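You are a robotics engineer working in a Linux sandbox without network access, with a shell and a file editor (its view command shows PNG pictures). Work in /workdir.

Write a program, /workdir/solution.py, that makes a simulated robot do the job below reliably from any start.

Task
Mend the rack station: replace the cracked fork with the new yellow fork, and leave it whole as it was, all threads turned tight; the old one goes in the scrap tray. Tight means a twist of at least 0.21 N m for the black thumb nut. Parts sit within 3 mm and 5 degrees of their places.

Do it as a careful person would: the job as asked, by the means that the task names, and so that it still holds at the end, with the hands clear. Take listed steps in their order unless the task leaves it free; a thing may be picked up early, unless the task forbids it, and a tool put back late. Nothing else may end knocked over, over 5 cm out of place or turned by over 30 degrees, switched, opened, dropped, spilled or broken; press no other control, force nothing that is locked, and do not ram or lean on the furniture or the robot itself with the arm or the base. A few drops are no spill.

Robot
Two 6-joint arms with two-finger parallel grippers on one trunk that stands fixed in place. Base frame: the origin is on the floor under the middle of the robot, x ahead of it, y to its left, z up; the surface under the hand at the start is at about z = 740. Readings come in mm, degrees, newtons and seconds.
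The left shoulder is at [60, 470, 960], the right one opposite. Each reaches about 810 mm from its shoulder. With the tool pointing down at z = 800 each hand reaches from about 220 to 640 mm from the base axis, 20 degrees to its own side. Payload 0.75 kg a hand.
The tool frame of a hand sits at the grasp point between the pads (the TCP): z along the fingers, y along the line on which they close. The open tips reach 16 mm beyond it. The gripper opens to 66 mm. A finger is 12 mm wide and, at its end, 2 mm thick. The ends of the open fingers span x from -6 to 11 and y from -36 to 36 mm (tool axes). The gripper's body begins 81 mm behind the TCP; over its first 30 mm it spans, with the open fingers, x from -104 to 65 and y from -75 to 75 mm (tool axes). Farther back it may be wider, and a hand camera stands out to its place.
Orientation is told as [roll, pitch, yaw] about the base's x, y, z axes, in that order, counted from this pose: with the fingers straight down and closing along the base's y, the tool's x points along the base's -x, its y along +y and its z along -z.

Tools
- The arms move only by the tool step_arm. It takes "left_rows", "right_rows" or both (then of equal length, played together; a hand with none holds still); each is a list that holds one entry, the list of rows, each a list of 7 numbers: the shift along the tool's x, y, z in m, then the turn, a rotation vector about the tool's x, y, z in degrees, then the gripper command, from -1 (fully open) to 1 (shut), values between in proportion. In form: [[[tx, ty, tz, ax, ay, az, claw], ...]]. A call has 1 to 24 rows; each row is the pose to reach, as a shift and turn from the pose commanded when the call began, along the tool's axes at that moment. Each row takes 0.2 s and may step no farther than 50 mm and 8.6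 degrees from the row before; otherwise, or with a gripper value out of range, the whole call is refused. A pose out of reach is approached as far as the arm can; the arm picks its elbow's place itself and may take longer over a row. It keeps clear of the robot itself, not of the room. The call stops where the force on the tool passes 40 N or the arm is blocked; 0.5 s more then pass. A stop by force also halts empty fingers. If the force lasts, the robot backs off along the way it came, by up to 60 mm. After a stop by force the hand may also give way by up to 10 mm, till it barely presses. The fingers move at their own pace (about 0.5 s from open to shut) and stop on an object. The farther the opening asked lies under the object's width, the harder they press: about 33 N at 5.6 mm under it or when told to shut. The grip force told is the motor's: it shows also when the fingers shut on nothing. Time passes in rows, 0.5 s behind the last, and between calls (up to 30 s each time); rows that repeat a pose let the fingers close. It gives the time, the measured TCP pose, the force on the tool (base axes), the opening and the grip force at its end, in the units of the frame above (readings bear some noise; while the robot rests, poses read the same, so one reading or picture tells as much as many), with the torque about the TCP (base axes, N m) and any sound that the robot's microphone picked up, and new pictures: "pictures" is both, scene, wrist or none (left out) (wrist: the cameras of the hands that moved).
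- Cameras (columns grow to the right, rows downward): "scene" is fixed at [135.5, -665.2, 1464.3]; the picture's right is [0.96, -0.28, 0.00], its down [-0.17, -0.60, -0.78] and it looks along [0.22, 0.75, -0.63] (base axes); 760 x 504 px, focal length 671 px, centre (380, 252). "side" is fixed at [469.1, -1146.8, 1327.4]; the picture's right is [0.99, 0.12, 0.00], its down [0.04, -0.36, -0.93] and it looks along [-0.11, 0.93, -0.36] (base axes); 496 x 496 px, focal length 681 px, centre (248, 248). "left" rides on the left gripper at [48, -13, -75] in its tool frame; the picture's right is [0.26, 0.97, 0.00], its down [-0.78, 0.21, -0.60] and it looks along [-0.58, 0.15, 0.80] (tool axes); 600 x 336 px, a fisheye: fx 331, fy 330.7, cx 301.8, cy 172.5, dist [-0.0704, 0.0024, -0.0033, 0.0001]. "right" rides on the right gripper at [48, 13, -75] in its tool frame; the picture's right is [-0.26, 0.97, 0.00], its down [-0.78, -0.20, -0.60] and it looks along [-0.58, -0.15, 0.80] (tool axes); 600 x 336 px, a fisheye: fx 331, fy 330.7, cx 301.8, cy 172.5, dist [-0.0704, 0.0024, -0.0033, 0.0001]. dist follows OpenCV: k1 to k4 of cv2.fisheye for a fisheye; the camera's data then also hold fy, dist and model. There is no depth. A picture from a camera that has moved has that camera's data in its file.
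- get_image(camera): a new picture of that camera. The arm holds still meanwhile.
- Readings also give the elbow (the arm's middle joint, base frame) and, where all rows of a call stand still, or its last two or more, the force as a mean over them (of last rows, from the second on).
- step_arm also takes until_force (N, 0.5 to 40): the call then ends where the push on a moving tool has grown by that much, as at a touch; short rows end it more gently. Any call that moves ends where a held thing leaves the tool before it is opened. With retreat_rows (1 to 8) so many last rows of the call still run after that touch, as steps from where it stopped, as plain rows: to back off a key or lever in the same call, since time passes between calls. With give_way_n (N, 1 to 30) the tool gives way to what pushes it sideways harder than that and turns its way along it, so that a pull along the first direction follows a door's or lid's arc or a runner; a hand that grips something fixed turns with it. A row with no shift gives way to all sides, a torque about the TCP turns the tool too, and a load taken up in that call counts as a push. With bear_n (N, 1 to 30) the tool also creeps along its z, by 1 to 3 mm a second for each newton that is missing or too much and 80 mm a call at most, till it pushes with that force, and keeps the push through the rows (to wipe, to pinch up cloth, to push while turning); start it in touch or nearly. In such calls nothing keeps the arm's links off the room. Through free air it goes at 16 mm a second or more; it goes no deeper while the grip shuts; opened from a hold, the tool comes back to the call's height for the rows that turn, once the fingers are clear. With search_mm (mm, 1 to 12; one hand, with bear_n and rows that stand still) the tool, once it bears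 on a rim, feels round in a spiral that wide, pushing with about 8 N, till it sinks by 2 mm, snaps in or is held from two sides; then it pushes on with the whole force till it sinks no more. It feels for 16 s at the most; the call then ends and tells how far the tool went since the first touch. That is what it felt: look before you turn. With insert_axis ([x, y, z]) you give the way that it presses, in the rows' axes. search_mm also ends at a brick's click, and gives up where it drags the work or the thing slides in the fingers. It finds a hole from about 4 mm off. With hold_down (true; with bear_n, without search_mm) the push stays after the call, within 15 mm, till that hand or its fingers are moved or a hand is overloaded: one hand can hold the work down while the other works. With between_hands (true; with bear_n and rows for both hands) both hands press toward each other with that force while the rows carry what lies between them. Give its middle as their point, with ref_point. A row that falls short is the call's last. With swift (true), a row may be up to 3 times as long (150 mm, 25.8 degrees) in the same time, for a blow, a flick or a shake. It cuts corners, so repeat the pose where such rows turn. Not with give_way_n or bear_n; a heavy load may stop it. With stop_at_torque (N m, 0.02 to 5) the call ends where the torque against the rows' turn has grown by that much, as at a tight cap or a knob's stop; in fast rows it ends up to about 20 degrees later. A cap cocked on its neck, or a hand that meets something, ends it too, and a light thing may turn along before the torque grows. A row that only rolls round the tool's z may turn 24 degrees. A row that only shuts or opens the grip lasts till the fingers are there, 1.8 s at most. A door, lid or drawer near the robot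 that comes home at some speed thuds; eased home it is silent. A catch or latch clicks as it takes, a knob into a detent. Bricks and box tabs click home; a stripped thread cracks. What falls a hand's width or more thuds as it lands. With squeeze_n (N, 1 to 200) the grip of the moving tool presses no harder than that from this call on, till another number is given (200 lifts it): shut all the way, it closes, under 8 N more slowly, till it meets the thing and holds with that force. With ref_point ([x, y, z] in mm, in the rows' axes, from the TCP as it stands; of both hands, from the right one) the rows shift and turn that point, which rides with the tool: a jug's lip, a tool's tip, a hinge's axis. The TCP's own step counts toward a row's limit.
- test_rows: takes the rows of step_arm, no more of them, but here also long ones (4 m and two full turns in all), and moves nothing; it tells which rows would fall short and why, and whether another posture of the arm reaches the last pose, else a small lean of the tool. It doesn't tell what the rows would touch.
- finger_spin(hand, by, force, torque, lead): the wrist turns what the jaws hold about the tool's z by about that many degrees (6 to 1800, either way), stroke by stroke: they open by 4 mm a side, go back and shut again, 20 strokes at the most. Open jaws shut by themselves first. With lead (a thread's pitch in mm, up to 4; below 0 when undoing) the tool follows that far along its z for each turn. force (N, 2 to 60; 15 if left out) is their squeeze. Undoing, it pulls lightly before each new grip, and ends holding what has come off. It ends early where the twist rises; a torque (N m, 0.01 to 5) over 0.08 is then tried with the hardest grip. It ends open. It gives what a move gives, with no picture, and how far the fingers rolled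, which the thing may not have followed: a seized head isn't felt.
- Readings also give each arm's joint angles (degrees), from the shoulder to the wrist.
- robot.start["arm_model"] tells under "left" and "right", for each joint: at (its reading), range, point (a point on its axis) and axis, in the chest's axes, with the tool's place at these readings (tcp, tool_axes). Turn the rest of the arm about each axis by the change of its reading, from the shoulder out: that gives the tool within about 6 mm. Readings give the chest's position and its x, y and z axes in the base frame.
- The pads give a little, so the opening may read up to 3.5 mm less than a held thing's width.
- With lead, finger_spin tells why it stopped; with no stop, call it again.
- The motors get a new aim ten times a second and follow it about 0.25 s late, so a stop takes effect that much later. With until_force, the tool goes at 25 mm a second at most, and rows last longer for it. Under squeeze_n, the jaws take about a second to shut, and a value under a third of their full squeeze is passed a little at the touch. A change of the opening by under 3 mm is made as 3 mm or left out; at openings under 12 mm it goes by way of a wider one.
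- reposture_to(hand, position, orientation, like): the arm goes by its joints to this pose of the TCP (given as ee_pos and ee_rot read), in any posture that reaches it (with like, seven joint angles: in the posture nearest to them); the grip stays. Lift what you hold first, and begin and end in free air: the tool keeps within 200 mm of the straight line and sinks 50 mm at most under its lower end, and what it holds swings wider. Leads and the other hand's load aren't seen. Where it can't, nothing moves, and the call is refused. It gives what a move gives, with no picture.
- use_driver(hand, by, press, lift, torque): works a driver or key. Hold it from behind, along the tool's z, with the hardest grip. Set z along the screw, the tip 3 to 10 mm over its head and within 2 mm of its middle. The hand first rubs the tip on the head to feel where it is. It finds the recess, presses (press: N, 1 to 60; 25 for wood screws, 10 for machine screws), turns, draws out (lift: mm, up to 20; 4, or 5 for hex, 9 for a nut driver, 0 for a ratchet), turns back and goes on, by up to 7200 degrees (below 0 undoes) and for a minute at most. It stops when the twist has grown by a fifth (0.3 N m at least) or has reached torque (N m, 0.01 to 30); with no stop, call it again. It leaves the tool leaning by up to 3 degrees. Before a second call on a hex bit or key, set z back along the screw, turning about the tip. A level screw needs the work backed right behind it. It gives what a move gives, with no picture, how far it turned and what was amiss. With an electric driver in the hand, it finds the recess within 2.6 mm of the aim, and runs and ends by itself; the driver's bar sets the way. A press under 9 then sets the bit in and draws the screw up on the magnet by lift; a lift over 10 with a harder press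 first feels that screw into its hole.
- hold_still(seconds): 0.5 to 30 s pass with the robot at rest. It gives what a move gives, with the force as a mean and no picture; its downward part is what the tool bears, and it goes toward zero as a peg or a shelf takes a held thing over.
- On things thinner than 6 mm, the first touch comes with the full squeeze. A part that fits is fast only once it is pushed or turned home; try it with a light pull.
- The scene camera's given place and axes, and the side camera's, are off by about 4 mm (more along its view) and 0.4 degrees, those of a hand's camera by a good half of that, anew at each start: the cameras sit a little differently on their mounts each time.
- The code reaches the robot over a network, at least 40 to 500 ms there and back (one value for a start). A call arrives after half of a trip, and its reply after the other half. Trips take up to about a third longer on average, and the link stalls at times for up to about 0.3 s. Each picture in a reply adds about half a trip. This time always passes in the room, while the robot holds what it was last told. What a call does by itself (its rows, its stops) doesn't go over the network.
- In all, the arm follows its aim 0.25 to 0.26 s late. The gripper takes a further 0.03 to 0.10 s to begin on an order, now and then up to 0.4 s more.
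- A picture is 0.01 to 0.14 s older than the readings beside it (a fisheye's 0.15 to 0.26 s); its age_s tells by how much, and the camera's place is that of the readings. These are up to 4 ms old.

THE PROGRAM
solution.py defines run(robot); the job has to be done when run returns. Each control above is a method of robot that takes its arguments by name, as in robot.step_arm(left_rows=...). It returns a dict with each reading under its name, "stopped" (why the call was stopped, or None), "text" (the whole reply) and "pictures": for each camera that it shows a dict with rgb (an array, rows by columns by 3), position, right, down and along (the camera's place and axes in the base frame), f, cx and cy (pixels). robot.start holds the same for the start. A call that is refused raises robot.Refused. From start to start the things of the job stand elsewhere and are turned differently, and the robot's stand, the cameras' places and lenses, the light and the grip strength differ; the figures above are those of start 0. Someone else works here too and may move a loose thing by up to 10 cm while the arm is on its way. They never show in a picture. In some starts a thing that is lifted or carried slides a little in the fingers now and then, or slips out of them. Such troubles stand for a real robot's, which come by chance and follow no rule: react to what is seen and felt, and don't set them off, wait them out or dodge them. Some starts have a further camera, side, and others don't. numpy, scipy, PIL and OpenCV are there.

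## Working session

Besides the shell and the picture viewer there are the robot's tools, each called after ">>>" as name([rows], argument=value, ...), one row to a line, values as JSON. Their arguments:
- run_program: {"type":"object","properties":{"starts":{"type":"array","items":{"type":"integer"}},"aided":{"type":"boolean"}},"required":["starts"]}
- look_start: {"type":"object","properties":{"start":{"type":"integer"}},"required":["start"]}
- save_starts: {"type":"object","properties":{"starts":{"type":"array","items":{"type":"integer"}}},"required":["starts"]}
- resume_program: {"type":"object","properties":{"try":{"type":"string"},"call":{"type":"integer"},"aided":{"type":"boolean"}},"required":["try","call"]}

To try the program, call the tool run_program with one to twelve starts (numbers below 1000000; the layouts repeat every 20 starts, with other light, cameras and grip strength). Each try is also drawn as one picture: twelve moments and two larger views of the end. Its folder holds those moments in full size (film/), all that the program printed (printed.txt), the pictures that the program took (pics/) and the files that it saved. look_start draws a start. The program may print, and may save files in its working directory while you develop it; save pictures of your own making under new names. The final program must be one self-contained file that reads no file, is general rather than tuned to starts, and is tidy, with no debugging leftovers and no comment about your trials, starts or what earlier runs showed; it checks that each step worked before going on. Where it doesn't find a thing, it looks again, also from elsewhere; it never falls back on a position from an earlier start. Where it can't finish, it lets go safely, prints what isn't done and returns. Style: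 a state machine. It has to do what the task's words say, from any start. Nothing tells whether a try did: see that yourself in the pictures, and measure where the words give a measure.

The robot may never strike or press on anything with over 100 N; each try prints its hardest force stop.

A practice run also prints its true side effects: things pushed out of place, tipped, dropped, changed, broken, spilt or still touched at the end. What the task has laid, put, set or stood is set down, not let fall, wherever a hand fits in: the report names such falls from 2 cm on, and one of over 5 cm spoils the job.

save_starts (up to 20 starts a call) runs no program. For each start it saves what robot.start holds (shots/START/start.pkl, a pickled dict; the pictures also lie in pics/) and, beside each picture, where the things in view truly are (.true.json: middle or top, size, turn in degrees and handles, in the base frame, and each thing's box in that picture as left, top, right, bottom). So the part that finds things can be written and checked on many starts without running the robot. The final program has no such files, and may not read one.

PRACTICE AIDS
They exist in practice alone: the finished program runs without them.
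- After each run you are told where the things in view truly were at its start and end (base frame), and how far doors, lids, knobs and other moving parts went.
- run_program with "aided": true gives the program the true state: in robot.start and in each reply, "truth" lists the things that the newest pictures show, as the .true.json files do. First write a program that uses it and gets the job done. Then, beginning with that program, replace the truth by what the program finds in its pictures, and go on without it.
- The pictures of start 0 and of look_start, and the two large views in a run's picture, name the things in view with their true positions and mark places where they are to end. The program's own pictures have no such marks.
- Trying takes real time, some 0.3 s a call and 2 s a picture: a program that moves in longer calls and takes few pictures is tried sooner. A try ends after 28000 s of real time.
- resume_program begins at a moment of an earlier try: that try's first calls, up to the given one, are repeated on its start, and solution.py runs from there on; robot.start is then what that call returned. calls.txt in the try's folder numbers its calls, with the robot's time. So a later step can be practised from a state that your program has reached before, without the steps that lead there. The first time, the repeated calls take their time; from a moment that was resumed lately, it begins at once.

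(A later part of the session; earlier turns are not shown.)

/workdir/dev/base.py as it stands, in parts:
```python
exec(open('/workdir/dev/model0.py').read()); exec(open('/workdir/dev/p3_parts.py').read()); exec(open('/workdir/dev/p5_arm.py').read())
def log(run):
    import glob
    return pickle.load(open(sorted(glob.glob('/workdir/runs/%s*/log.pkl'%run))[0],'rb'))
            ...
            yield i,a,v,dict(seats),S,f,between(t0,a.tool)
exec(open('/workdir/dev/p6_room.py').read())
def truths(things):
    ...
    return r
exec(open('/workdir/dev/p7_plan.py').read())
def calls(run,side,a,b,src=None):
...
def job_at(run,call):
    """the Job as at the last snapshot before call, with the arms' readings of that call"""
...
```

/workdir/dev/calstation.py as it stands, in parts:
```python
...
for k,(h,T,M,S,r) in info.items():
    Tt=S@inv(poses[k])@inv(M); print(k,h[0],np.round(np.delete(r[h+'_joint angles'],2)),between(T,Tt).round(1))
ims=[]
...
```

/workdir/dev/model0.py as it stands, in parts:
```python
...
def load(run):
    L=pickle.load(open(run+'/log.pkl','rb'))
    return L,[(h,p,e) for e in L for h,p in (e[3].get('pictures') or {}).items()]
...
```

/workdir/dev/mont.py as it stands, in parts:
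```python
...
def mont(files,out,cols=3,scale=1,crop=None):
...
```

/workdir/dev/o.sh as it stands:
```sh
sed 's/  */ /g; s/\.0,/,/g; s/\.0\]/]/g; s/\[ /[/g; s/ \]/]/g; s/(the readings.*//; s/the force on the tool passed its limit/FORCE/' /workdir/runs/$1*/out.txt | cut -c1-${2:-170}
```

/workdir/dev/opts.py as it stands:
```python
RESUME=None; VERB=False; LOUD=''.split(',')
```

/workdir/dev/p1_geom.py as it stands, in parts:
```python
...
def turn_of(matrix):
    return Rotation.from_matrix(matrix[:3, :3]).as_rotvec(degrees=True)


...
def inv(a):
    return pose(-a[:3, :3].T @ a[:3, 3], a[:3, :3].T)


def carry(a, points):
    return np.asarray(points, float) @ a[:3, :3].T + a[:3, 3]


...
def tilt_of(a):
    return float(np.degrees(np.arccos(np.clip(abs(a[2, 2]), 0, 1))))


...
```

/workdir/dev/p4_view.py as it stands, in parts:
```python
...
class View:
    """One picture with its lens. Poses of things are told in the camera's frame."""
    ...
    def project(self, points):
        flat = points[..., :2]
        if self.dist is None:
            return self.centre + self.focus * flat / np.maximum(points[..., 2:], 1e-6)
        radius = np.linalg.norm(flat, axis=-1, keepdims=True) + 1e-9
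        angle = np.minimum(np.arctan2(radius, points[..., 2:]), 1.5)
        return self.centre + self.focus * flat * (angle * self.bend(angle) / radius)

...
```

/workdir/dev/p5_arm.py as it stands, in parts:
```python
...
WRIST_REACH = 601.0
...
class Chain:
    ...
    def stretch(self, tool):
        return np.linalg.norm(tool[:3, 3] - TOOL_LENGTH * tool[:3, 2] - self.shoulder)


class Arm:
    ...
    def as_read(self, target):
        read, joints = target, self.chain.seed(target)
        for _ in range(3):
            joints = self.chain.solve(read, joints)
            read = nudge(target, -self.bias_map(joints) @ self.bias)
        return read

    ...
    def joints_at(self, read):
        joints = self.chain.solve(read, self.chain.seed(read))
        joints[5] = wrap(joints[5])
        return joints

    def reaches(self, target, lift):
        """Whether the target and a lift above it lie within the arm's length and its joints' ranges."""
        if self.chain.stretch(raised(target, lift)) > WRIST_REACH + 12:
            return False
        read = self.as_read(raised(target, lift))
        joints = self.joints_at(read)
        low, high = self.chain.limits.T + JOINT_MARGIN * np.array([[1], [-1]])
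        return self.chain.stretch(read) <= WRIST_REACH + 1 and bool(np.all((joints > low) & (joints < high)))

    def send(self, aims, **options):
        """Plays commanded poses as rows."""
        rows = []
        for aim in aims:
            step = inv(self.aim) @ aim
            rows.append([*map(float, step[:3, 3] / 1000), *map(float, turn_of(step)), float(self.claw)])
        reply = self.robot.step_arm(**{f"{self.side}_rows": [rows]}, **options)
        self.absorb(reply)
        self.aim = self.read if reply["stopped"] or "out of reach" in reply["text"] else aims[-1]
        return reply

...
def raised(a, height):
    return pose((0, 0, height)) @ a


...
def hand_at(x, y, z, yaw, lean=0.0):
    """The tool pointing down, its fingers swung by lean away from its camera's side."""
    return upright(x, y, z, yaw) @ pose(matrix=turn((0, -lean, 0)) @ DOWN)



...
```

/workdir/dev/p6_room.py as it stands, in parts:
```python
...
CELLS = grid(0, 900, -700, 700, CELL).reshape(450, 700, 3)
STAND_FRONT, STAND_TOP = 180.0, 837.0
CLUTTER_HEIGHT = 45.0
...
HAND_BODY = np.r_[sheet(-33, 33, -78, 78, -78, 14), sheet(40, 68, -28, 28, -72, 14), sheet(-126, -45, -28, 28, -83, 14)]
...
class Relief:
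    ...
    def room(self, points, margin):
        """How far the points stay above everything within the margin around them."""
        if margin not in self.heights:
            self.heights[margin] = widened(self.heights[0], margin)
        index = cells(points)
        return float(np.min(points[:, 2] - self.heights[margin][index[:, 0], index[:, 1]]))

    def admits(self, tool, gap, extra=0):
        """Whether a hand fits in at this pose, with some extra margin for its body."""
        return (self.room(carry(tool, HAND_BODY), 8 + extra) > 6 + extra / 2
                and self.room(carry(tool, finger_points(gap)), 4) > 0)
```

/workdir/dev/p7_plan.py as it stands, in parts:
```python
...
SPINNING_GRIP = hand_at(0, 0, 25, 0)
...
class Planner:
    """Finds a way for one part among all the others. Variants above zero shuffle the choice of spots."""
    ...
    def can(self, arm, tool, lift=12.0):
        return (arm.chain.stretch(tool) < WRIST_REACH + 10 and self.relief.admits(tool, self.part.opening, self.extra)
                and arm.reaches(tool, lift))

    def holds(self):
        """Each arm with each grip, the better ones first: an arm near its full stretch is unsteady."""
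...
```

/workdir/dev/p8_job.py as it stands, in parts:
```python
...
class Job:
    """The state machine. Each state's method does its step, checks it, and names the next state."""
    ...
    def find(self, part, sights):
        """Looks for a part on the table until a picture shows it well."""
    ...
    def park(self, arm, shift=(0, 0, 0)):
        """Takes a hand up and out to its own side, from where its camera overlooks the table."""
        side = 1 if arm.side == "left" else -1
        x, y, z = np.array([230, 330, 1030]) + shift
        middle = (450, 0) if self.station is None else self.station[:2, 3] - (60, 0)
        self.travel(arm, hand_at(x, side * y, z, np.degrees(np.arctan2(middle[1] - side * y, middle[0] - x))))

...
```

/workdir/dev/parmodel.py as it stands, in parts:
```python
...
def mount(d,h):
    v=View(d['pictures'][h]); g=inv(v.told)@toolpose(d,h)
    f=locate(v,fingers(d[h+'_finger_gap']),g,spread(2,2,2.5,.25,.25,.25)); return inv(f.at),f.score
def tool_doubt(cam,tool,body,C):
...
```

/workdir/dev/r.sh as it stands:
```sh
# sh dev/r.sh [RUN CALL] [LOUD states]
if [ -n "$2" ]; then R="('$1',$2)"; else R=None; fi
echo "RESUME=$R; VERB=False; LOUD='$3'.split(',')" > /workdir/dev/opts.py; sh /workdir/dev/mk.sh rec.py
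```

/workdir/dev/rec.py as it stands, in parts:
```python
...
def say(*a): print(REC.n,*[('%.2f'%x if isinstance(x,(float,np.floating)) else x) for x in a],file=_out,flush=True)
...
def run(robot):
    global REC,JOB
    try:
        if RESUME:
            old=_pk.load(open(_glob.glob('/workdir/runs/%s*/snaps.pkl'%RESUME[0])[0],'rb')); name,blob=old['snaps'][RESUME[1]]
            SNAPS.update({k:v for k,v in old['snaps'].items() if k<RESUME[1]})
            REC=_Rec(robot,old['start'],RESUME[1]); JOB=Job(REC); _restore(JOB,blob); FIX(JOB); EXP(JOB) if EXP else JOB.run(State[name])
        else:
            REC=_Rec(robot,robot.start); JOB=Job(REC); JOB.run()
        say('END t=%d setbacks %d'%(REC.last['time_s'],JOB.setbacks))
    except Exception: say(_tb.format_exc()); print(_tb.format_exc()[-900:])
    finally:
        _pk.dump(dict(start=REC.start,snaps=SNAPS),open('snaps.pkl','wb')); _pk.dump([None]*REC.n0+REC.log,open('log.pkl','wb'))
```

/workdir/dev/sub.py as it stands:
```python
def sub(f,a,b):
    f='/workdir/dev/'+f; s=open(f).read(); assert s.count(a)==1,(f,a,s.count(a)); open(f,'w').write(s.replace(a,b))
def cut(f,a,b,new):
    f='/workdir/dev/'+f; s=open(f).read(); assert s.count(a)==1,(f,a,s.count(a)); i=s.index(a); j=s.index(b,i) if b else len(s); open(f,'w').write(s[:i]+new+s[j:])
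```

```bash
cd /workdir && cat > dev/ev.sh <<'E'
# sh dev/ev.sh RUN_startS [before] [after] : lines round setbacks
sh /workdir/dev/o.sh $1 | grep -B${2:-3} -A${3:-6} SETBACK
E
for s in 13 15 16 17 21; do echo "--- $s"; sh dev/ev.sh 035_start$s 4 6; done; echo '--- 18'; sh dev/o.sh 035_start18 | head -8; cat runs/035_start{13,15,17,21}/printed.txt 2>/dev/null | head
```

```text
--- 13
189 see l 0.90 115 [0.8 2.3 -0.5 0.4 -0. 0.6]
197 == the cracked fork right grip [0] ~20 533 SEAT -> TRAY [11.1 -202.6] t=405
224 == the yellow fork left grip [2] ~0 584 TABLE -> SEAT [0. 0.] t=455
230 new 0.10 207 None 
230 SETBACK Setback('the yellow fork is not where it was')
230 RECOVER
232 SEARCH
234 pick new 0.91 (array([397.3, 230.6]), -36)
234 truth []
234 == the yellow fork left grip [2] ~0 584 TABLE -> SEAT [0. 0.] t=474
237 new 0.95 207 [-1. 2.5 -0.1] 
--
515 ! out of reach
516 ! out of reach
517 ! out of reach
517 settle 8 [-0.1 1.1 -3.2 0.4 -0.2 -0.1]
517 SETBACK Setback("the fingers don't get around the tool holder")
517 RECOVER
519 ! out of reach
519 == the tool holder right grip [1] ~0 549 TABLE -> SEAT [-60. -0.] t=1034
527 ! out of reach
529 ! out of reach
530 ! out of reach
--- 15
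313 == the left nut left grip [] ~0 527 SEAT -> SEAT [0. 48.] t=558
320 RUN_DOWN
358 == the right nut left grip [3] ~24 507 TABLE -> SEAT [-0. -48.] t=650
364 nut 0.01 83 None 
364 SETBACK Setback('the right nut is not where it was')
364 RECOVER
366 SEARCH
368 pick nut 0.97 (array([400.3, 259.1]), 0)
368 truth []
368 == the right nut left grip [3] ~24 507 TABLE -> SEAT [-0. -48.] t=666
371 nut 0.90 51 [0.2 3.7 -0.] 
--- 16
484 == the tool holder right grip [2] ~20 539 TABLE -> SEAT [-60. 0.] t=1017
496 holder 0.47 271 [0.2 -0.3 -0.] 
497 SLIDE_IN
500 held 0.52 273 [-0.7 -0.3 7.1 0.3 -1.3 -0.1] true-belief [0 1 2] yaw 1 tilt 3/2
570 SETBACK Setback('the tool holder does not go into the fork')
570 RECOVER
583 holder 0.93 68 [-3.9 -4.4 0.] 
583 == the tool holder right grip [2] ~20 539 TABLE -> SEAT [-60. 0.] t=1306
594 holder 0.47 273 [0.2 0. 0.] 
595 SLIDE_IN
615 placed [0.1 0.4 -0. 0. 0. -0.2] true-belief [0 0 1] yaw 3 tilt 0/0
--- 17
11 == the tool holder left grip [0] ~0 532 SEAT -> TABLE [28.2 270.2] t=17
28 SETBACK Setback('the tool holder has left the hand')
28 RECOVER
30 SEARCH
32 pick holder 0.80 (array([302.1, 39.6]), 0)
32 truth []
32 == the right nut right grip [] ~0 577 SEAT -> TABLE [-134.3 -105.9] t=59
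95 == the left nut left grip [] ~0 535 SEAT -> TABLE [-16.1 164.9] t=187
--- 21
270 LOWER_ON
290 placed [0.5 0.2 -0. -0. -0. 0.5] true-belief [0 0 0] yaw 1 tilt 0/0
290 == the left nut left grip [3] ~24 503 TABLE -> SEAT [0. 48.] t=659
303 ! stopped in row 7 (left hand): the held thing left the tool; the commanded pose is now the 
303 SETBACK Setback('the left nut has left the hand')
303 RECOVER
305 SEARCH
308 pick nut 0.96 (array([464.3, 142.4]), 0)
308 truth []
308 == the left nut left grip [3] ~24 503 TABLE -> SEAT [0. 48.] t=694
321 LOWER_ON
323 ! stopped in row 3 (left hand): the held thing left the tool; the commanded pose is now the 
323 SETBACK Setback('the left nut has left the hand')
323 RECOVER
325 SEARCH
327 pick nut 0.94 (array([463.6, 131.7]), 0)
327 truth []
327 == the left nut left grip [3] ~24 503 TABLE -> SEAT [0. 48.] t=738
341 LOWER_ON
--- 18
8 == the tool holder right grip [0] ~0 550 SEAT -> TABLE [-178.5 -285.9] t=14
40 == the right nut right grip [] ~0 555 SEAT -> TABLE [-89.5 -90.5] t=85
103 SETBACK Setback('no hand can move the left nut')
103 RECOVER
103 SETBACK Setback('no hand can move the left nut')
103 RECOVER
103 SETBACK Setback('no hand can move the left nut')
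103 RECOVER
approach: the yellow fork is not where it was
approach: the fingers don't get around the tool holder
approach: the right nut is not where it was
grasp: the tool holder has left the hand
grasp: the left nut has left the hand
lower_on: the left nut has left the hand
```

```bash
cd /workdir && cat > dev/tr.py <<'E'
# python dev/tr.py RUN side name a b
import pickle,sys,glob,numpy as np
L=pickle.load(open(glob.glob('/workdir/runs/%s/log.pkl'%sys.argv[1])[0],'rb')); s=sys.argv[2]
for i in range(int(sys.argv[4]),int(sys.argv[5])+1):
    n,k,r=L[i]
    t=[([int(x) for x in t['centre']],int(t['yaw']),t['tilt']) for t in r.get('truth',[]) if sys.argv[3] in t['name']]
    if n=='step_arm' and s+'_rows' in k:
        tx=r['text']; j=tx.find('out of reach')
        print(i,r['time_s'],len(k[s+'_rows'][0]),r[s+'_ee_pos'],r[s+'_finger_gap'],r.get('sound') or '',*t,*(r[s+'_joint angles'],tx[j+46:j+170].split('\n')[0]) if j>0 else '')
E
python dev/tr.py 035_start21 left nut 297 305;python dev/tr.py 035_start21 left nut 318 325; python dev/tr.py 035_start17 left holder 19 29; python dev/tr.py 035_start13 right holder 503 512
```

```text
298 675.4 5 [465.5, 137.5, 768.8] 43.8  ([471, 140, 749], -36, 0) ([305, -175, 749], -32, 0)
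300 680.2 15 [465.1, 138.5, 768.4] 43.8  ([471, 140, 749], -36, 0) ([305, -175, 749], -32, 0)
301 681.7 2 [466.3, 138.8, 768.7] 28.3  ([472, 140, 750], -36, 0) ([305, -175, 749], -32, 0)
303 684.7 8 [465.4, 139.8, 784.4] 0.0  ([471, 140, 749], -35, 0) ([305, -175, 749], -32, 0)
304 686.2 2 [465.3, 139.9, 784.4] 43.8  ([471, 140, 749], -35, 0) ([305, -175, 749], -32, 0)
305 689.0 9 [464.7, 142.7, 835.7] 43.8  ([471, 140, 749], -35, 0) ([305, -175, 749], -32, 0)
318 720.5 15 [466.5, 138.7, 768.6] 43.8  ([471, 140, 749], -35, 0) ([305, -175, 749], -32, 0)
319 722.3 2 [467.3, 137.7, 768.8] 28.3  ([472, 139, 750], -35, 0) ([305, -175, 749], -32, 0)
321 725.7 8 [467.0, 137.1, 785.3] 28.3  ([472, 138, 766], -36, 0) ([305, -175, 749], -32, 0)
322 727.8 5 [466.5, 137.7, 844.8] 28.3  ([471, 138, 826], -36, 0) ([305, -175, 749], -32, 0)
323 729.8 8 [457.8, 84.6, 878.4] 0.0  ([471, 129, 749], -40, 0) ([305, -175, 749], -32, 0)
324 731.4 2 [457.8, 84.7, 878.4] 43.8  ([471, 129, 749], -40, 0) ([305, -175, 749], -32, 0)
325 734.0 8 [456.1, 84.2, 929.5] 43.8  ([471, 129, 749], -40, 0) ([305, -175, 749], -32, 0)
19 38.1 11 [344.3, 35.1, 843.7] 66.0  ([345, 40, 831], -90, 0)
21 39.7 2 [344.2, 35.8, 842.3] 29.7  ([344, 41, 831], -89, 0)
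23 41.7 5 [340.3, 35.5, 842.4] 29.4  ([340, 41, 831], -89, 0)
24 43.6 6 [331.2, 35.7, 842.5] 29.4  ([331, 41, 831], -89, 0)
25 45.4 6 [324.5, 36.8, 842.3] 29.4  ([325, 42, 831], -88, 0)
26 47.2 6 [315.7, 37.5, 841.2] 29.4  ([315, 43, 830], -88, 4)
27 49.0 6 [305.9, 35.8, 842.6] 29.4  ([307, 48, 805], -89, 1)
28 50.9 6 [300.8, 37.8, 841.5] 21.8  ([303, 48, 803], -88, 3)
29 52.1 2 [297.3, 35.8, 844.0] 66.0  ([301, 51, 803], -88, 0)
503 1012.3 4 [224.2, -297.3, 931.5] 44.3  ([224, -293, 802], -92, 0)
504 1013.6 2 [224.5, -297.8, 931.2] 65.9  ([224, -293, 802], -92, 0)
506 1016.5 8 [225.4, -297.6, 888.0] 65.9  ([224, -293, 802], -92, 0)
508 1019.9 11 [227.4, -298.8, 816.5] 65.9  ([224, -293, 802], -92, 0)
510 1024.2 15 [227.1, -298.6, 816.9] 65.9  ([224, -293, 802], -92, 0)
511 1026.9 15 [226.5, -300.7, 820.3] 65.9  ([224, -293, 802], -92, 0) [44.5, 0.5, 0.0, 142.6, 2.0, 38.3, 107.3] : row 10 (row 10: the arm would meet the robot's body; short by 3.0 mm and 0.0 degrees)
512 1027.9 15 [226.4, -300.8, 820.3] 65.9  ([224, -293, 802], -92, 0) [44.5, 0.5, 0.0, 142.6, 2.0, 38.3, 107.3] : row 1 (row 1: the arm would meet the robot's body; short by 8.0 mm and 1.0 degrees)
```

```bash
cd /workdir
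python - <<'E'
exec(open('dev/base.py').read())
np.set_printoptions(precision=1,suppress=True,linewidth=200)
J,st=job_at('035_start18',103); print(st)
k=J.kit; nut=k.nuts[1]
P=Planner(nut,k,J.arms,J.station,J.ground)
for arm,grip in P.holds():
    tool=P.seat@grip; rd=arm.as_read(raised(tool,nut.lift))
    print(arm.side,tilt_of(grip),arm.chain.stretch(tool),arm.chain.stretch(raised(tool,nut.lift)),arm.chain.stretch(rd),P.relief.admits(tool,44),arm.reaches(tool,nut.lift),arm.joints_at(rd))
for a in J.arms: print(a.bias, a.chain.stretch(P.seat@SPINNING_GRIP))
E
```

```text
RETIRE
right 3.99999999999995 609.0207471855523 613.1255575562182 599.9840329269613 True False [47.9 58.9 27.1  4.6 89.4  0.9]
right 4.000000000000042 609.0207471855523 613.1255575562182 599.9847374548282 True False [47.9 58.9 27.1  4.6 89.4 30.9]
right 4.000000000000042 609.0207471855523 613.1255575562182 599.9836564382935 True False [ 47.9  58.9  27.1   4.5  89.4 -29.1]
[-1.  -0.3 -0.2  2.2  0.1  0.3  3.   8.9  0.4 -0.6  0.3  0.2  0.   0.1  0.  -0.1  0.1  0. ] 630.6245479092609
[ 1.1  0.2  0.  -4.5  0.  -1.   6.4 10.7  1.  -0.5  0.2  0.8  0.7 -0.8 -0.4  0.2 -0.  -0. ] 623.7473514514666
```

```bash
cd /workdir && python - <<'E'
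exec(open('dev/sub.py').read())
sub('p5_arm.py','> WRIST_REACH + 12:','> WRIST_REACH + 25:')
sub('p7_plan.py','< WRIST_REACH + 10 and','< WRIST_REACH + 25 and')
sub('rec.py','JOB=Job(REC); JOB.run()','JOB=Job(REC); EXP(JOB) if EXP else JOB.run()')
E
sh dev/r.sh "" ""; cat >> dev/opts.py <<'E'
def EXP(J):
    arm=J.arms[1]; J.park(J.arms[0]); J.park(arm)
    def ok(t):
        rows=[]
        for a in (raised(t,80),t):
            s=inv(arm.aim)@a; rows.append([*map(float,s[:3,3]/1000),*map(float,turn_of(s)),-1.0])
        r=J.robot.test_rows(right_rows=[rows]); return r['text']
    say(ok(hand_at(226,-300,815,-60))[:500]); say(ok(hand_at(326,-300,815,-60))[:300])
    for y in (-420,-300,-150,0):
      for z in (760,815):
        out=[]
        for yaw in (-90,-45,0,45,90,135):
            lo,hi=170,290
            for _ in range(5):
                m=(lo+hi)/2; t=ok(hand_at(m,y,z,yaw))
                if 'body' in t or 'itself' in t: lo=m
                else: hi=m
            q=arm.joints_at(hand_at(hi,y,z,yaw))
            out.append('%d:%d(q2 %d)'%(yaw,hi,q[2]))
        say(y,z,*out)
E
```

```text
(no output)
```

>>> run_program(starts=[13], aided=true)

```text
start 13: the program ran to its end; ended at 57 s after 244 calls; force stops 0; side effects: none; picture: runs/036_start13/film.png
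truly, at the start (base frame, mm): yellow fork middle [332.0, 199.0, 747.0], turned -132.0 degrees; clamp bar middle [405.0, -10.0, 830.0], turned -90.0 degrees; empty tool holder middle [345.0, -10.0, 831.0], turned -90.0 degrees; black thumb nut middle [405.0, 38.0, 845.0], turned -90.0 degrees; black thumb nut middle [405.0, -58.0, 845.0], turned -90.0 degrees; cracked fork middle [375.0, -10.0, 817.0], turned -90.0 degrees; fork scrap top [390.0, -210.0, 744.0], turned -90.0 degrees; rack station leaflet middle [587.0, -10.0, 873.0], turned -90.0 degrees; scrap tray middle [390.0, -210.0, 752.0], turned -90.0 degrees; long sanding strip middle [410.0, -380.0, 763.0], turned 0.0 degrees; flange disc middle [305.0, -380.0, 744.0], turned -90.0 degrees; long sanding strip middle [410.0, -418.0, 763.0], turned 0.0 degrees
truly, at the end (base frame, mm): yellow fork middle [332.0, 199.0, 747.0], turned -132.0 degrees; clamp bar middle [405.0, -10.0, 830.0], turned -90.0 degrees; empty tool holder middle [345.0, -10.0, 831.0], turned -90.0 degrees; black thumb nut middle [405.0, 38.0, 845.0], turned -90.0 degrees; black thumb nut middle [405.0, -58.0, 845.0], turned -90.0 degrees; cracked fork middle [375.0, -10.0, 817.0], turned -90.0 degrees; fork scrap top [390.0, -210.0, 744.0], turned -90.0 degrees; flange disc middle [305.0, -380.0, 744.0], turned -90.0 degrees; long sanding strip middle [410.0, -380.0, 763.0], turned 0.0 degrees; flange disc middle [305.0, -470.0, 744.0], turned -90.0 degrees; long sanding strip middle [410.0, -418.0, 763.0], turned 0.0 degrees; long sanding strip middle [410.0, -456.0, 763.0], turned 0.0 degrees; scrap tray middle [390.0, -210.0, 752.0], turned -90.0 degrees; long sanding strip middle [410.0, -494.0, 763.0], turned 0.0 degrees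; slotted hub middle [295.0, -560.0, 758.0], turned -90.0 degrees; long strip rack middle [410.0, -475.0, 747.0], turned -90.0 degrees
```

```bash
cd /workdir && sh dev/o.sh 036 400
```

```text
3 every row is in reach
4 every row is in reach
34 -420 760 -90:241(q2 155) -45:237(q2 155) 0:233(q2 156) 45:237(q2 155) 90:248(q2 153) 135:241(q2 155)
64 -420 815 -90:233(q2 154) -45:226(q2 156) 0:203(q2 160) 45:222(q2 157) 90:233(q2 154) 135:226(q2 156)
94 -300 760 -90:237(q2 143) -45:237(q2 143) 0:230(q2 144) 45:237(q2 143) 90:237(q2 143) 135:237(q2 143)
124 -300 815 -90:222(q2 144) -45:218(q2 144) 0:192(q2 148) 45:218(q2 144) 90:222(q2 144) 135:218(q2 144)
154 -150 760 -90:237(q2 116) -45:237(q2 116) 0:203(q2 120) 45:237(q2 116) 90:237(q2 116) 135:237(q2 116)
184 -150 815 -90:222(q2 117) -45:218(q2 118) 0:188(q2 120) 45:218(q2 118) 90:222(q2 117) 135:218(q2 118)
214 0 760 -90:233(q2 79) -45:237(q2 79) 0:203(q2 82) 45:237(q2 79) 90:237(q2 79) 135:237(q2 79)
244 0 815 -90:222(q2 79) -45:215(q2 80) 0:188(q2 83) 45:218(q2 80) 90:222(q2 79) 135:215(q2 80)
244 END t=6 setbacks 0
```

```bash
cd /workdir && cat dev/ov.py; python - <<'E'
exec(open('dev/base.py').read())
np.set_printoptions(precision=1,suppress=True,linewidth=200)
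L=log('035_start16')
for i in range(496,530):
    n,k,r=L[i]
    t=[(t['centre'],t['yaw'],t['tilt']) for t in r.get('truth',[]) if 'holder' in t['name']]
    if n=='step_arm': print(i,len(k['right_rows'][0]),r['right_ee_pos'],r['right_ee_rot'],r['right_finger_gap'],r['right_ft_force'],*t)
    else: print(i,n)
E
```

```text
# ov.py RUN cols scale call[:name]... : replays from the snapshot before and draws guess (red) and fit (green)
import sys; exec(open('/workdir/dev/base.py').read())
class Done(BaseException): pass
def fits_at(run,call):
    import glob
    old=pickle.load(open(sorted(glob.glob('/workdir/runs/%s*/snaps.pkl'%run))[0],'rb')); k=max(c for c in old['snaps'] if c<call)
    J,st=job_at(run,k); L=log(run); n=[k]; F=J.robot; F.Refused=Done; got=[]
    def nxt(name):
        def f(**kw):
            n[0]+=1
            if n[0]>call: raise Done()
            assert L[n[0]][0]==name,('desync',n[0]); return L[n[0]][2]
        return f
    F.get_image=nxt('get_image'); F.step_arm=nxt('step_arm')
    g=globals(); keep=g['locate']
    def loc(view,group,guess,doubt,others=(),**kw):
        r=keep(view,group,guess,doubt,others,**kw)
        if n[0]==call: got.append(dict(view=view,group=group,guess=guess,doubt=doubt,others=others,fit=r,name={BASE:'base',NUT:'nut',BAR:'bar',OLD_FORK:'old',NEW_FORK:'new',HOLDER:'holder',TRAY:'tray'}[group[0][0]]))
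        return r
    g['locate']=loc
    try:
        state=State[st]
        while True: state=getattr(J,state.name.lower())()
    except (Done,Setback): pass
    g['locate']=keep
    return got
def overlay(d,sc=1.5):
    v=d['view']; it=[]
    for at,col in ((d['guess'],(255,0,0)),(d['fit'].at,(0,255,0))):
        E=Edges(v,d['group'],at,d['others']); it.append((v.project(carry(at,E.points)),col))
    im=draw(v,it,sc); cv2.putText(im,'%s %.2f'%(d['name'],d['fit'].score),(3,18),0,.6,(0,255,0),2); return im
if __name__=='__main__':
    ims=[]
    for a in sys.argv[3:]:
        run,call,nm=a.split(':'); ds=[d for d in fits_at(run,int(call)) if d['name']==nm]; d=max(ds,key=lambda d:d['fit'].score)
        ims.append(overlay(d,float(sys.argv[2]))); print(a,d['fit'].score,np.sqrt(np.diag(d['doubt'])),between(d['guess'],d['fit'].at))
    mont(ims,'v/m.png',int(sys.argv[1]))
496 get_image
497 7 [275.4, -248.5, 829.9] [0.3, -18.9, 60.1] 29.4 [0.3, -1.1, -6.9] ([276.0, -244.0, 817.0], -90.0, 1)
498 13 [330.8, 30.1, 848.3] [-1.7, -17.8, 59.6] 27.6 [-1.8, -3.7, -4.5] ([331.0, 35.0, 830.0], -91.0, 4)
499 4 [332.6, 31.8, 850.0] [-1.6, -18.1, 60.1] 27.6 [-0.6, -0.4, -5.3] ([332.0, 37.0, 832.0], -90.0, 3)
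500 get_image
501 8 [348.3, 31.0, 845.3] [-1.0, -17.3, 59.8] 27.6 [-3.5, -5.6, -3.9] ([348.0, 36.0, 827.0], -90.0, 4)
502 get_image
503 15 [358.2, 32.0, 848.2] [-0.5, -17.7, 60.3] 27.6 [-0.4, -1.5, -4.4] ([358.0, 37.0, 830.0], -89.0, 4)
504 15 [357.8, 33.2, 848.8] [-0.3, -17.9, 60.2] 27.6 [-0.3, -0.9, -3.3] ([357.0, 39.0, 830.0], -89.0, 3)
505 15 [357.8, 33.8, 849.7] [-0.2, -18.1, 60.3] 27.6 [-0.8, 0.3, -3.4] ([357.0, 39.0, 831.0], -89.0, 3)
506 16 [367.7, 33.7, 849.1] [0.2, -17.8, 60.7] 27.6 [-3.7, -4.8, -3.2] ([367.0, 39.0, 831.0], -89.0, 4)
507 15 [371.5, 33.3, 849.1] [0.4, -17.0, 60.7] 27.3 [-7.8, -11.8, -0.6] ([370.0, 38.0, 830.0], -89.0, 5)
508 8 [368.1, 33.9, 849.0] [0.3, -17.7, 60.1] 27.3 [4.0, 3.9, -3.7] ([367.0, 39.0, 830.0], -89.0, 4)
509 16 [372.0, 33.3, 849.2] [0.4, -16.9, 60.6] 27.3 [-8.5, -11.0, -1.7] ([371.0, 38.0, 830.0], -88.0, 5)
510 8 [366.0, 34.7, 848.7] [0.0, -17.8, 60.1] 27.3 [2.9, 3.8, -5.4] ([365.0, 40.0, 830.0], -89.0, 4)
511 16 [372.4, 32.9, 849.1] [0.3, -17.0, 60.7] 27.3 [-5.4, -7.4, -2.4] ([371.0, 38.0, 830.0], -88.0, 5)
512 16 [372.9, 33.2, 849.1] [0.4, -16.3, 61.1] 27.3 [-8.2, -10.3, -0.3] ([371.0, 38.0, 830.0], -88.0, 5)
513 10 [372.0, 33.0, 849.1] [0.3, -17.2, 59.8] 27.3 [2.7, -0.4, -6.3] ([371.0, 38.0, 830.0], -89.0, 5)
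514 17 [372.3, 33.7, 849.1] [0.5, -15.8, 60.5] 27.3 [-13.7, -17.3, 1.6] ([371.0, 38.0, 830.0], -88.0, 5)
515 10 [367.0, 34.6, 849.0] [0.1, -17.4, 60.3] 27.3 [3.3, 4.2, -6.5] ([366.0, 39.0, 830.0], -89.0, 4)
516 17 [370.7, 33.9, 849.2] [0.4, -16.6, 60.8] 27.3 [-6.7, -9.0, -3.2] ([370.0, 38.0, 830.0], -88.0, 5)
517 8 [367.8, 34.7, 848.9] [-0.1, -17.4, 60.2] 27.3 [3.0, 4.5, -5.6] ([367.0, 39.0, 830.0], -89.0, 5)
518 16 [369.9, 34.8, 848.6] [0.3, -16.6, 60.8] 27.3 [-9.4, -11.7, -1.4] ([369.0, 39.0, 830.0], -88.0, 6)
519 8 [363.9, 33.5, 849.1] [0.1, -17.5, 60.6] 27.3 [3.7, 5.0, -5.9] ([363.0, 38.0, 830.0], -88.0, 6)
520 16 [370.6, 33.4, 849.2] [0.4, -17.4, 60.6] 27.3 [-4.7, -4.2, -6.7] ([370.0, 38.0, 830.0], -88.0, 5)
521 16 [372.0, 33.4, 849.4] [0.5, -17.1, 60.7] 27.3 [-6.5, -6.5, -4.6] ([371.0, 38.0, 830.0], -88.0, 5)
522 9 [368.3, 34.7, 849.2] [0.1, -17.3, 60.4] 27.3 [1.4, 0.9, -5.5] ([367.0, 39.0, 830.0], -88.0, 5)
523 16 [370.4, 34.7, 848.9] [0.4, -16.6, 60.7] 27.3 [-10.5, -14.7, -1.3] ([369.0, 39.0, 830.0], -87.0, 6)
524 9 [349.6, 33.5, 846.6] [0.0, -17.7, 60.4] 27.3 [3.4, 5.1, -5.1] ([348.0, 38.0, 828.0], -88.0, 5)
525 get_image
526 15 [360.5, 33.9, 852.6] [1.3, -19.4, 59.9] 27.3 [1.6, 0.8, -3.9] ([359.0, 39.0, 834.0], -88.0, 4)
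527 15 [358.1, 33.7, 852.4] [1.2, -19.0, 60.1] 27.3 [-0.4, 0.9, -4.3] ([357.0, 39.0, 833.0], -88.0, 4)
528 16 [366.9, 33.9, 850.0] [1.4, -18.8, 59.8] 27.3 [-4.0, -4.7, -5.4] ([366.0, 39.0, 831.0], -88.0, 4)
529 15 [372.6, 32.8, 849.7] [1.4, -18.1, 60.0] 27.3 [-6.7, -8.6, -4.7] ([371.0, 38.0, 830.0], -88.0, 5)
```

```bash
cd /workdir && python - <<'E'
exec(open('dev/sub.py').read())
sub('p6_room.py','''        """Whether a hand fits in at this pose, with some extra margin for its body."""
        return (self.room(carry(tool, HAND_BODY), 8 + extra) > 6 + extra / 2
''','''        """Whether a hand fits in at this pose, with some extra margin for its body."""
        return ((extra < 0 or tool[0, 3] > STAND_FRONT + STAND_BERTH)
                and self.room(carry(tool, HAND_BODY), 8 + extra) > 6 + extra / 2
''')
sub('p6_room.py','STAND_FRONT, STAND_TOP = 180.0, 837.0','STAND_FRONT, STAND_TOP, STAND_BERTH = 180.0, 837.0, 66.0')
E
grep -n get_image runs/035_start16/calls.txt | sed -n '/^48[0-9]\|^49[0-9]\|^50[0-9]/p' | cut -c1-60; cat dev/pics.py; python dev/pics.py 035_start16 2 1.3 491 496 500 502
```

```text
488:488 1024.7 s get_image
490:490 1027.7 s get_image
492:492 1031.0 s get_image
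496:496 1041.1 s get_image
500:500 1048.8 s get_image
502:502 1051.9 s get_image
import sys; exec(open('/workdir/dev/base.py').read())
L=log(sys.argv[1]); sc=float(sys.argv[3]); ims=[]
for i in sys.argv[4:]:
    for h,p in L[int(i)][2]['pictures'].items():
        im=cv2.resize(np.ascontiguousarray(p['rgb']),None,fx=sc,fy=sc,interpolation=cv2.INTER_CUBIC); cv2.putText(im,i,(3,18),0,.6,(0,255,0),2); ims.append(im)
mont(ims,'v/m.png',int(sys.argv[2]))
```

View /workdir/v/m.png

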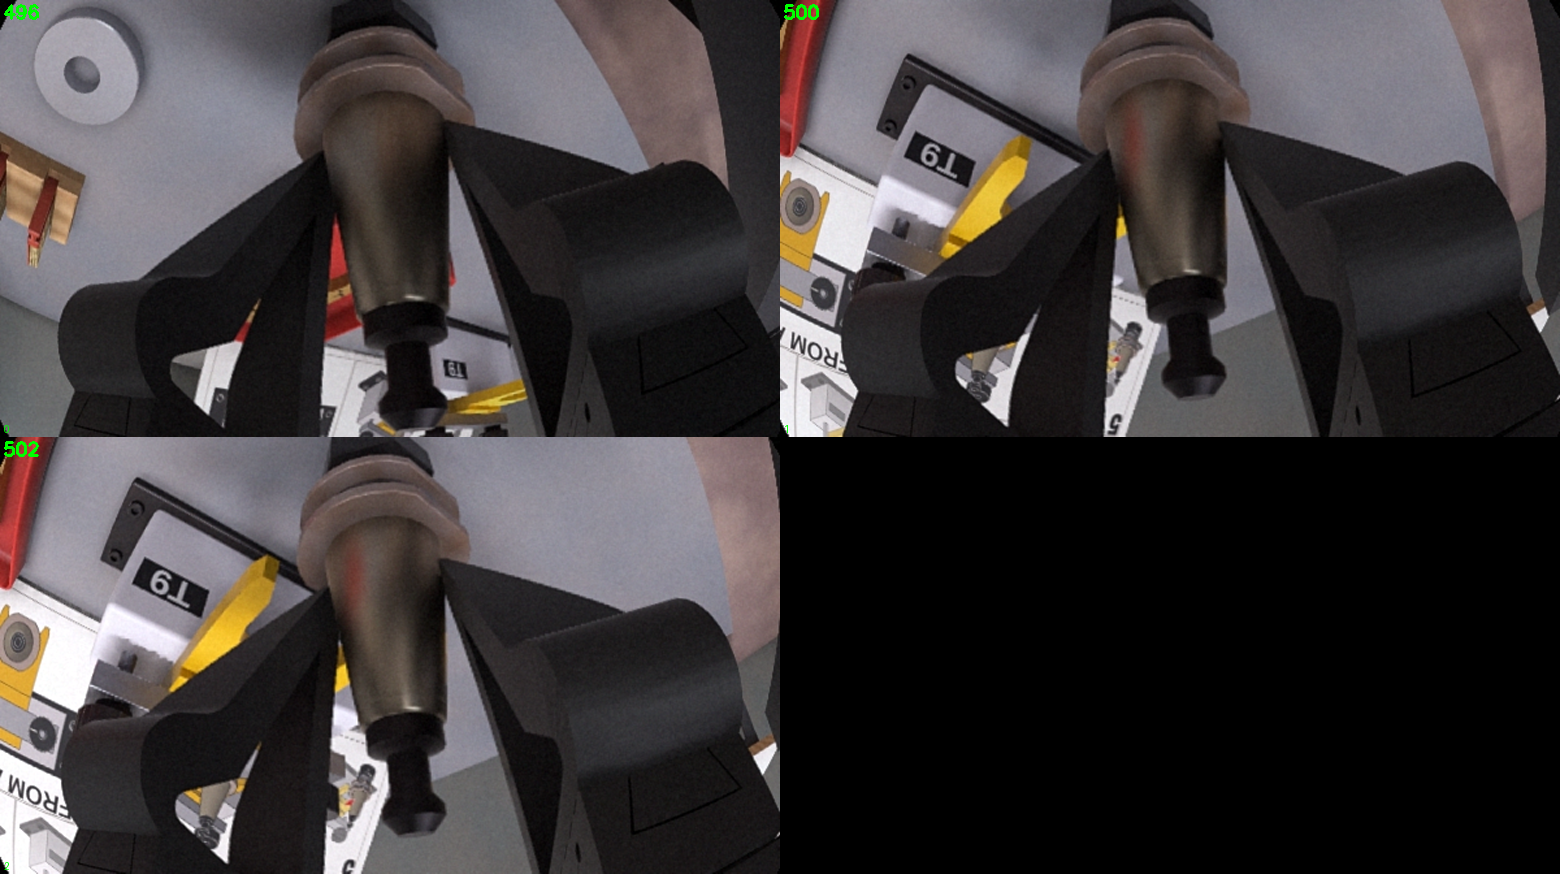

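```bash
cd /workdir && python - <<'E'
exec(open('dev/base.py').read())
import glob
ims=[]
for rn,cs in (('035_start16',(488,490,492,583)),('035_start34',None),('035_start17',None),('035_start22',None)):
    L=log(rn)
    if cs is None:
        cs=[i for i,(n,k,r) in enumerate(L) if n=='get_image' and k['camera']!='scene']; cs=[c for c in cs if 12<c<24][:2]+[c for c in cs if c>30][:3][-1:]+cs[-1:]
    for c in cs:
        r=L[c][2]; p=list(r['pictures'].values())[0]; v=View(p)
        t=[t for t in r['truth'] if 'holder' in t['name']]
        if not t: continue
        t=t[0]; px=v.project(carry(inv(v.told),np.array(t['centre'])-(0,0,28)))
        x,y=np.clip(px.astype(int),(70,70),(530,266))
        im=cv2.resize(np.clip((v.rgb[y-70:y+70,x-70:x+70]/255)**.6*255,0,255).astype(np.uint8),None,fx=2.8,fy=2.8,interpolation=cv2.INTER_CUBIC); cv2.putText(im,'%s %d'%(rn[-2:],c),(3,18),0,.6,(0,255,0),2); ims.append(im)
mont(ims,'v/m.png',4)
E
```

```text
(no output)
```

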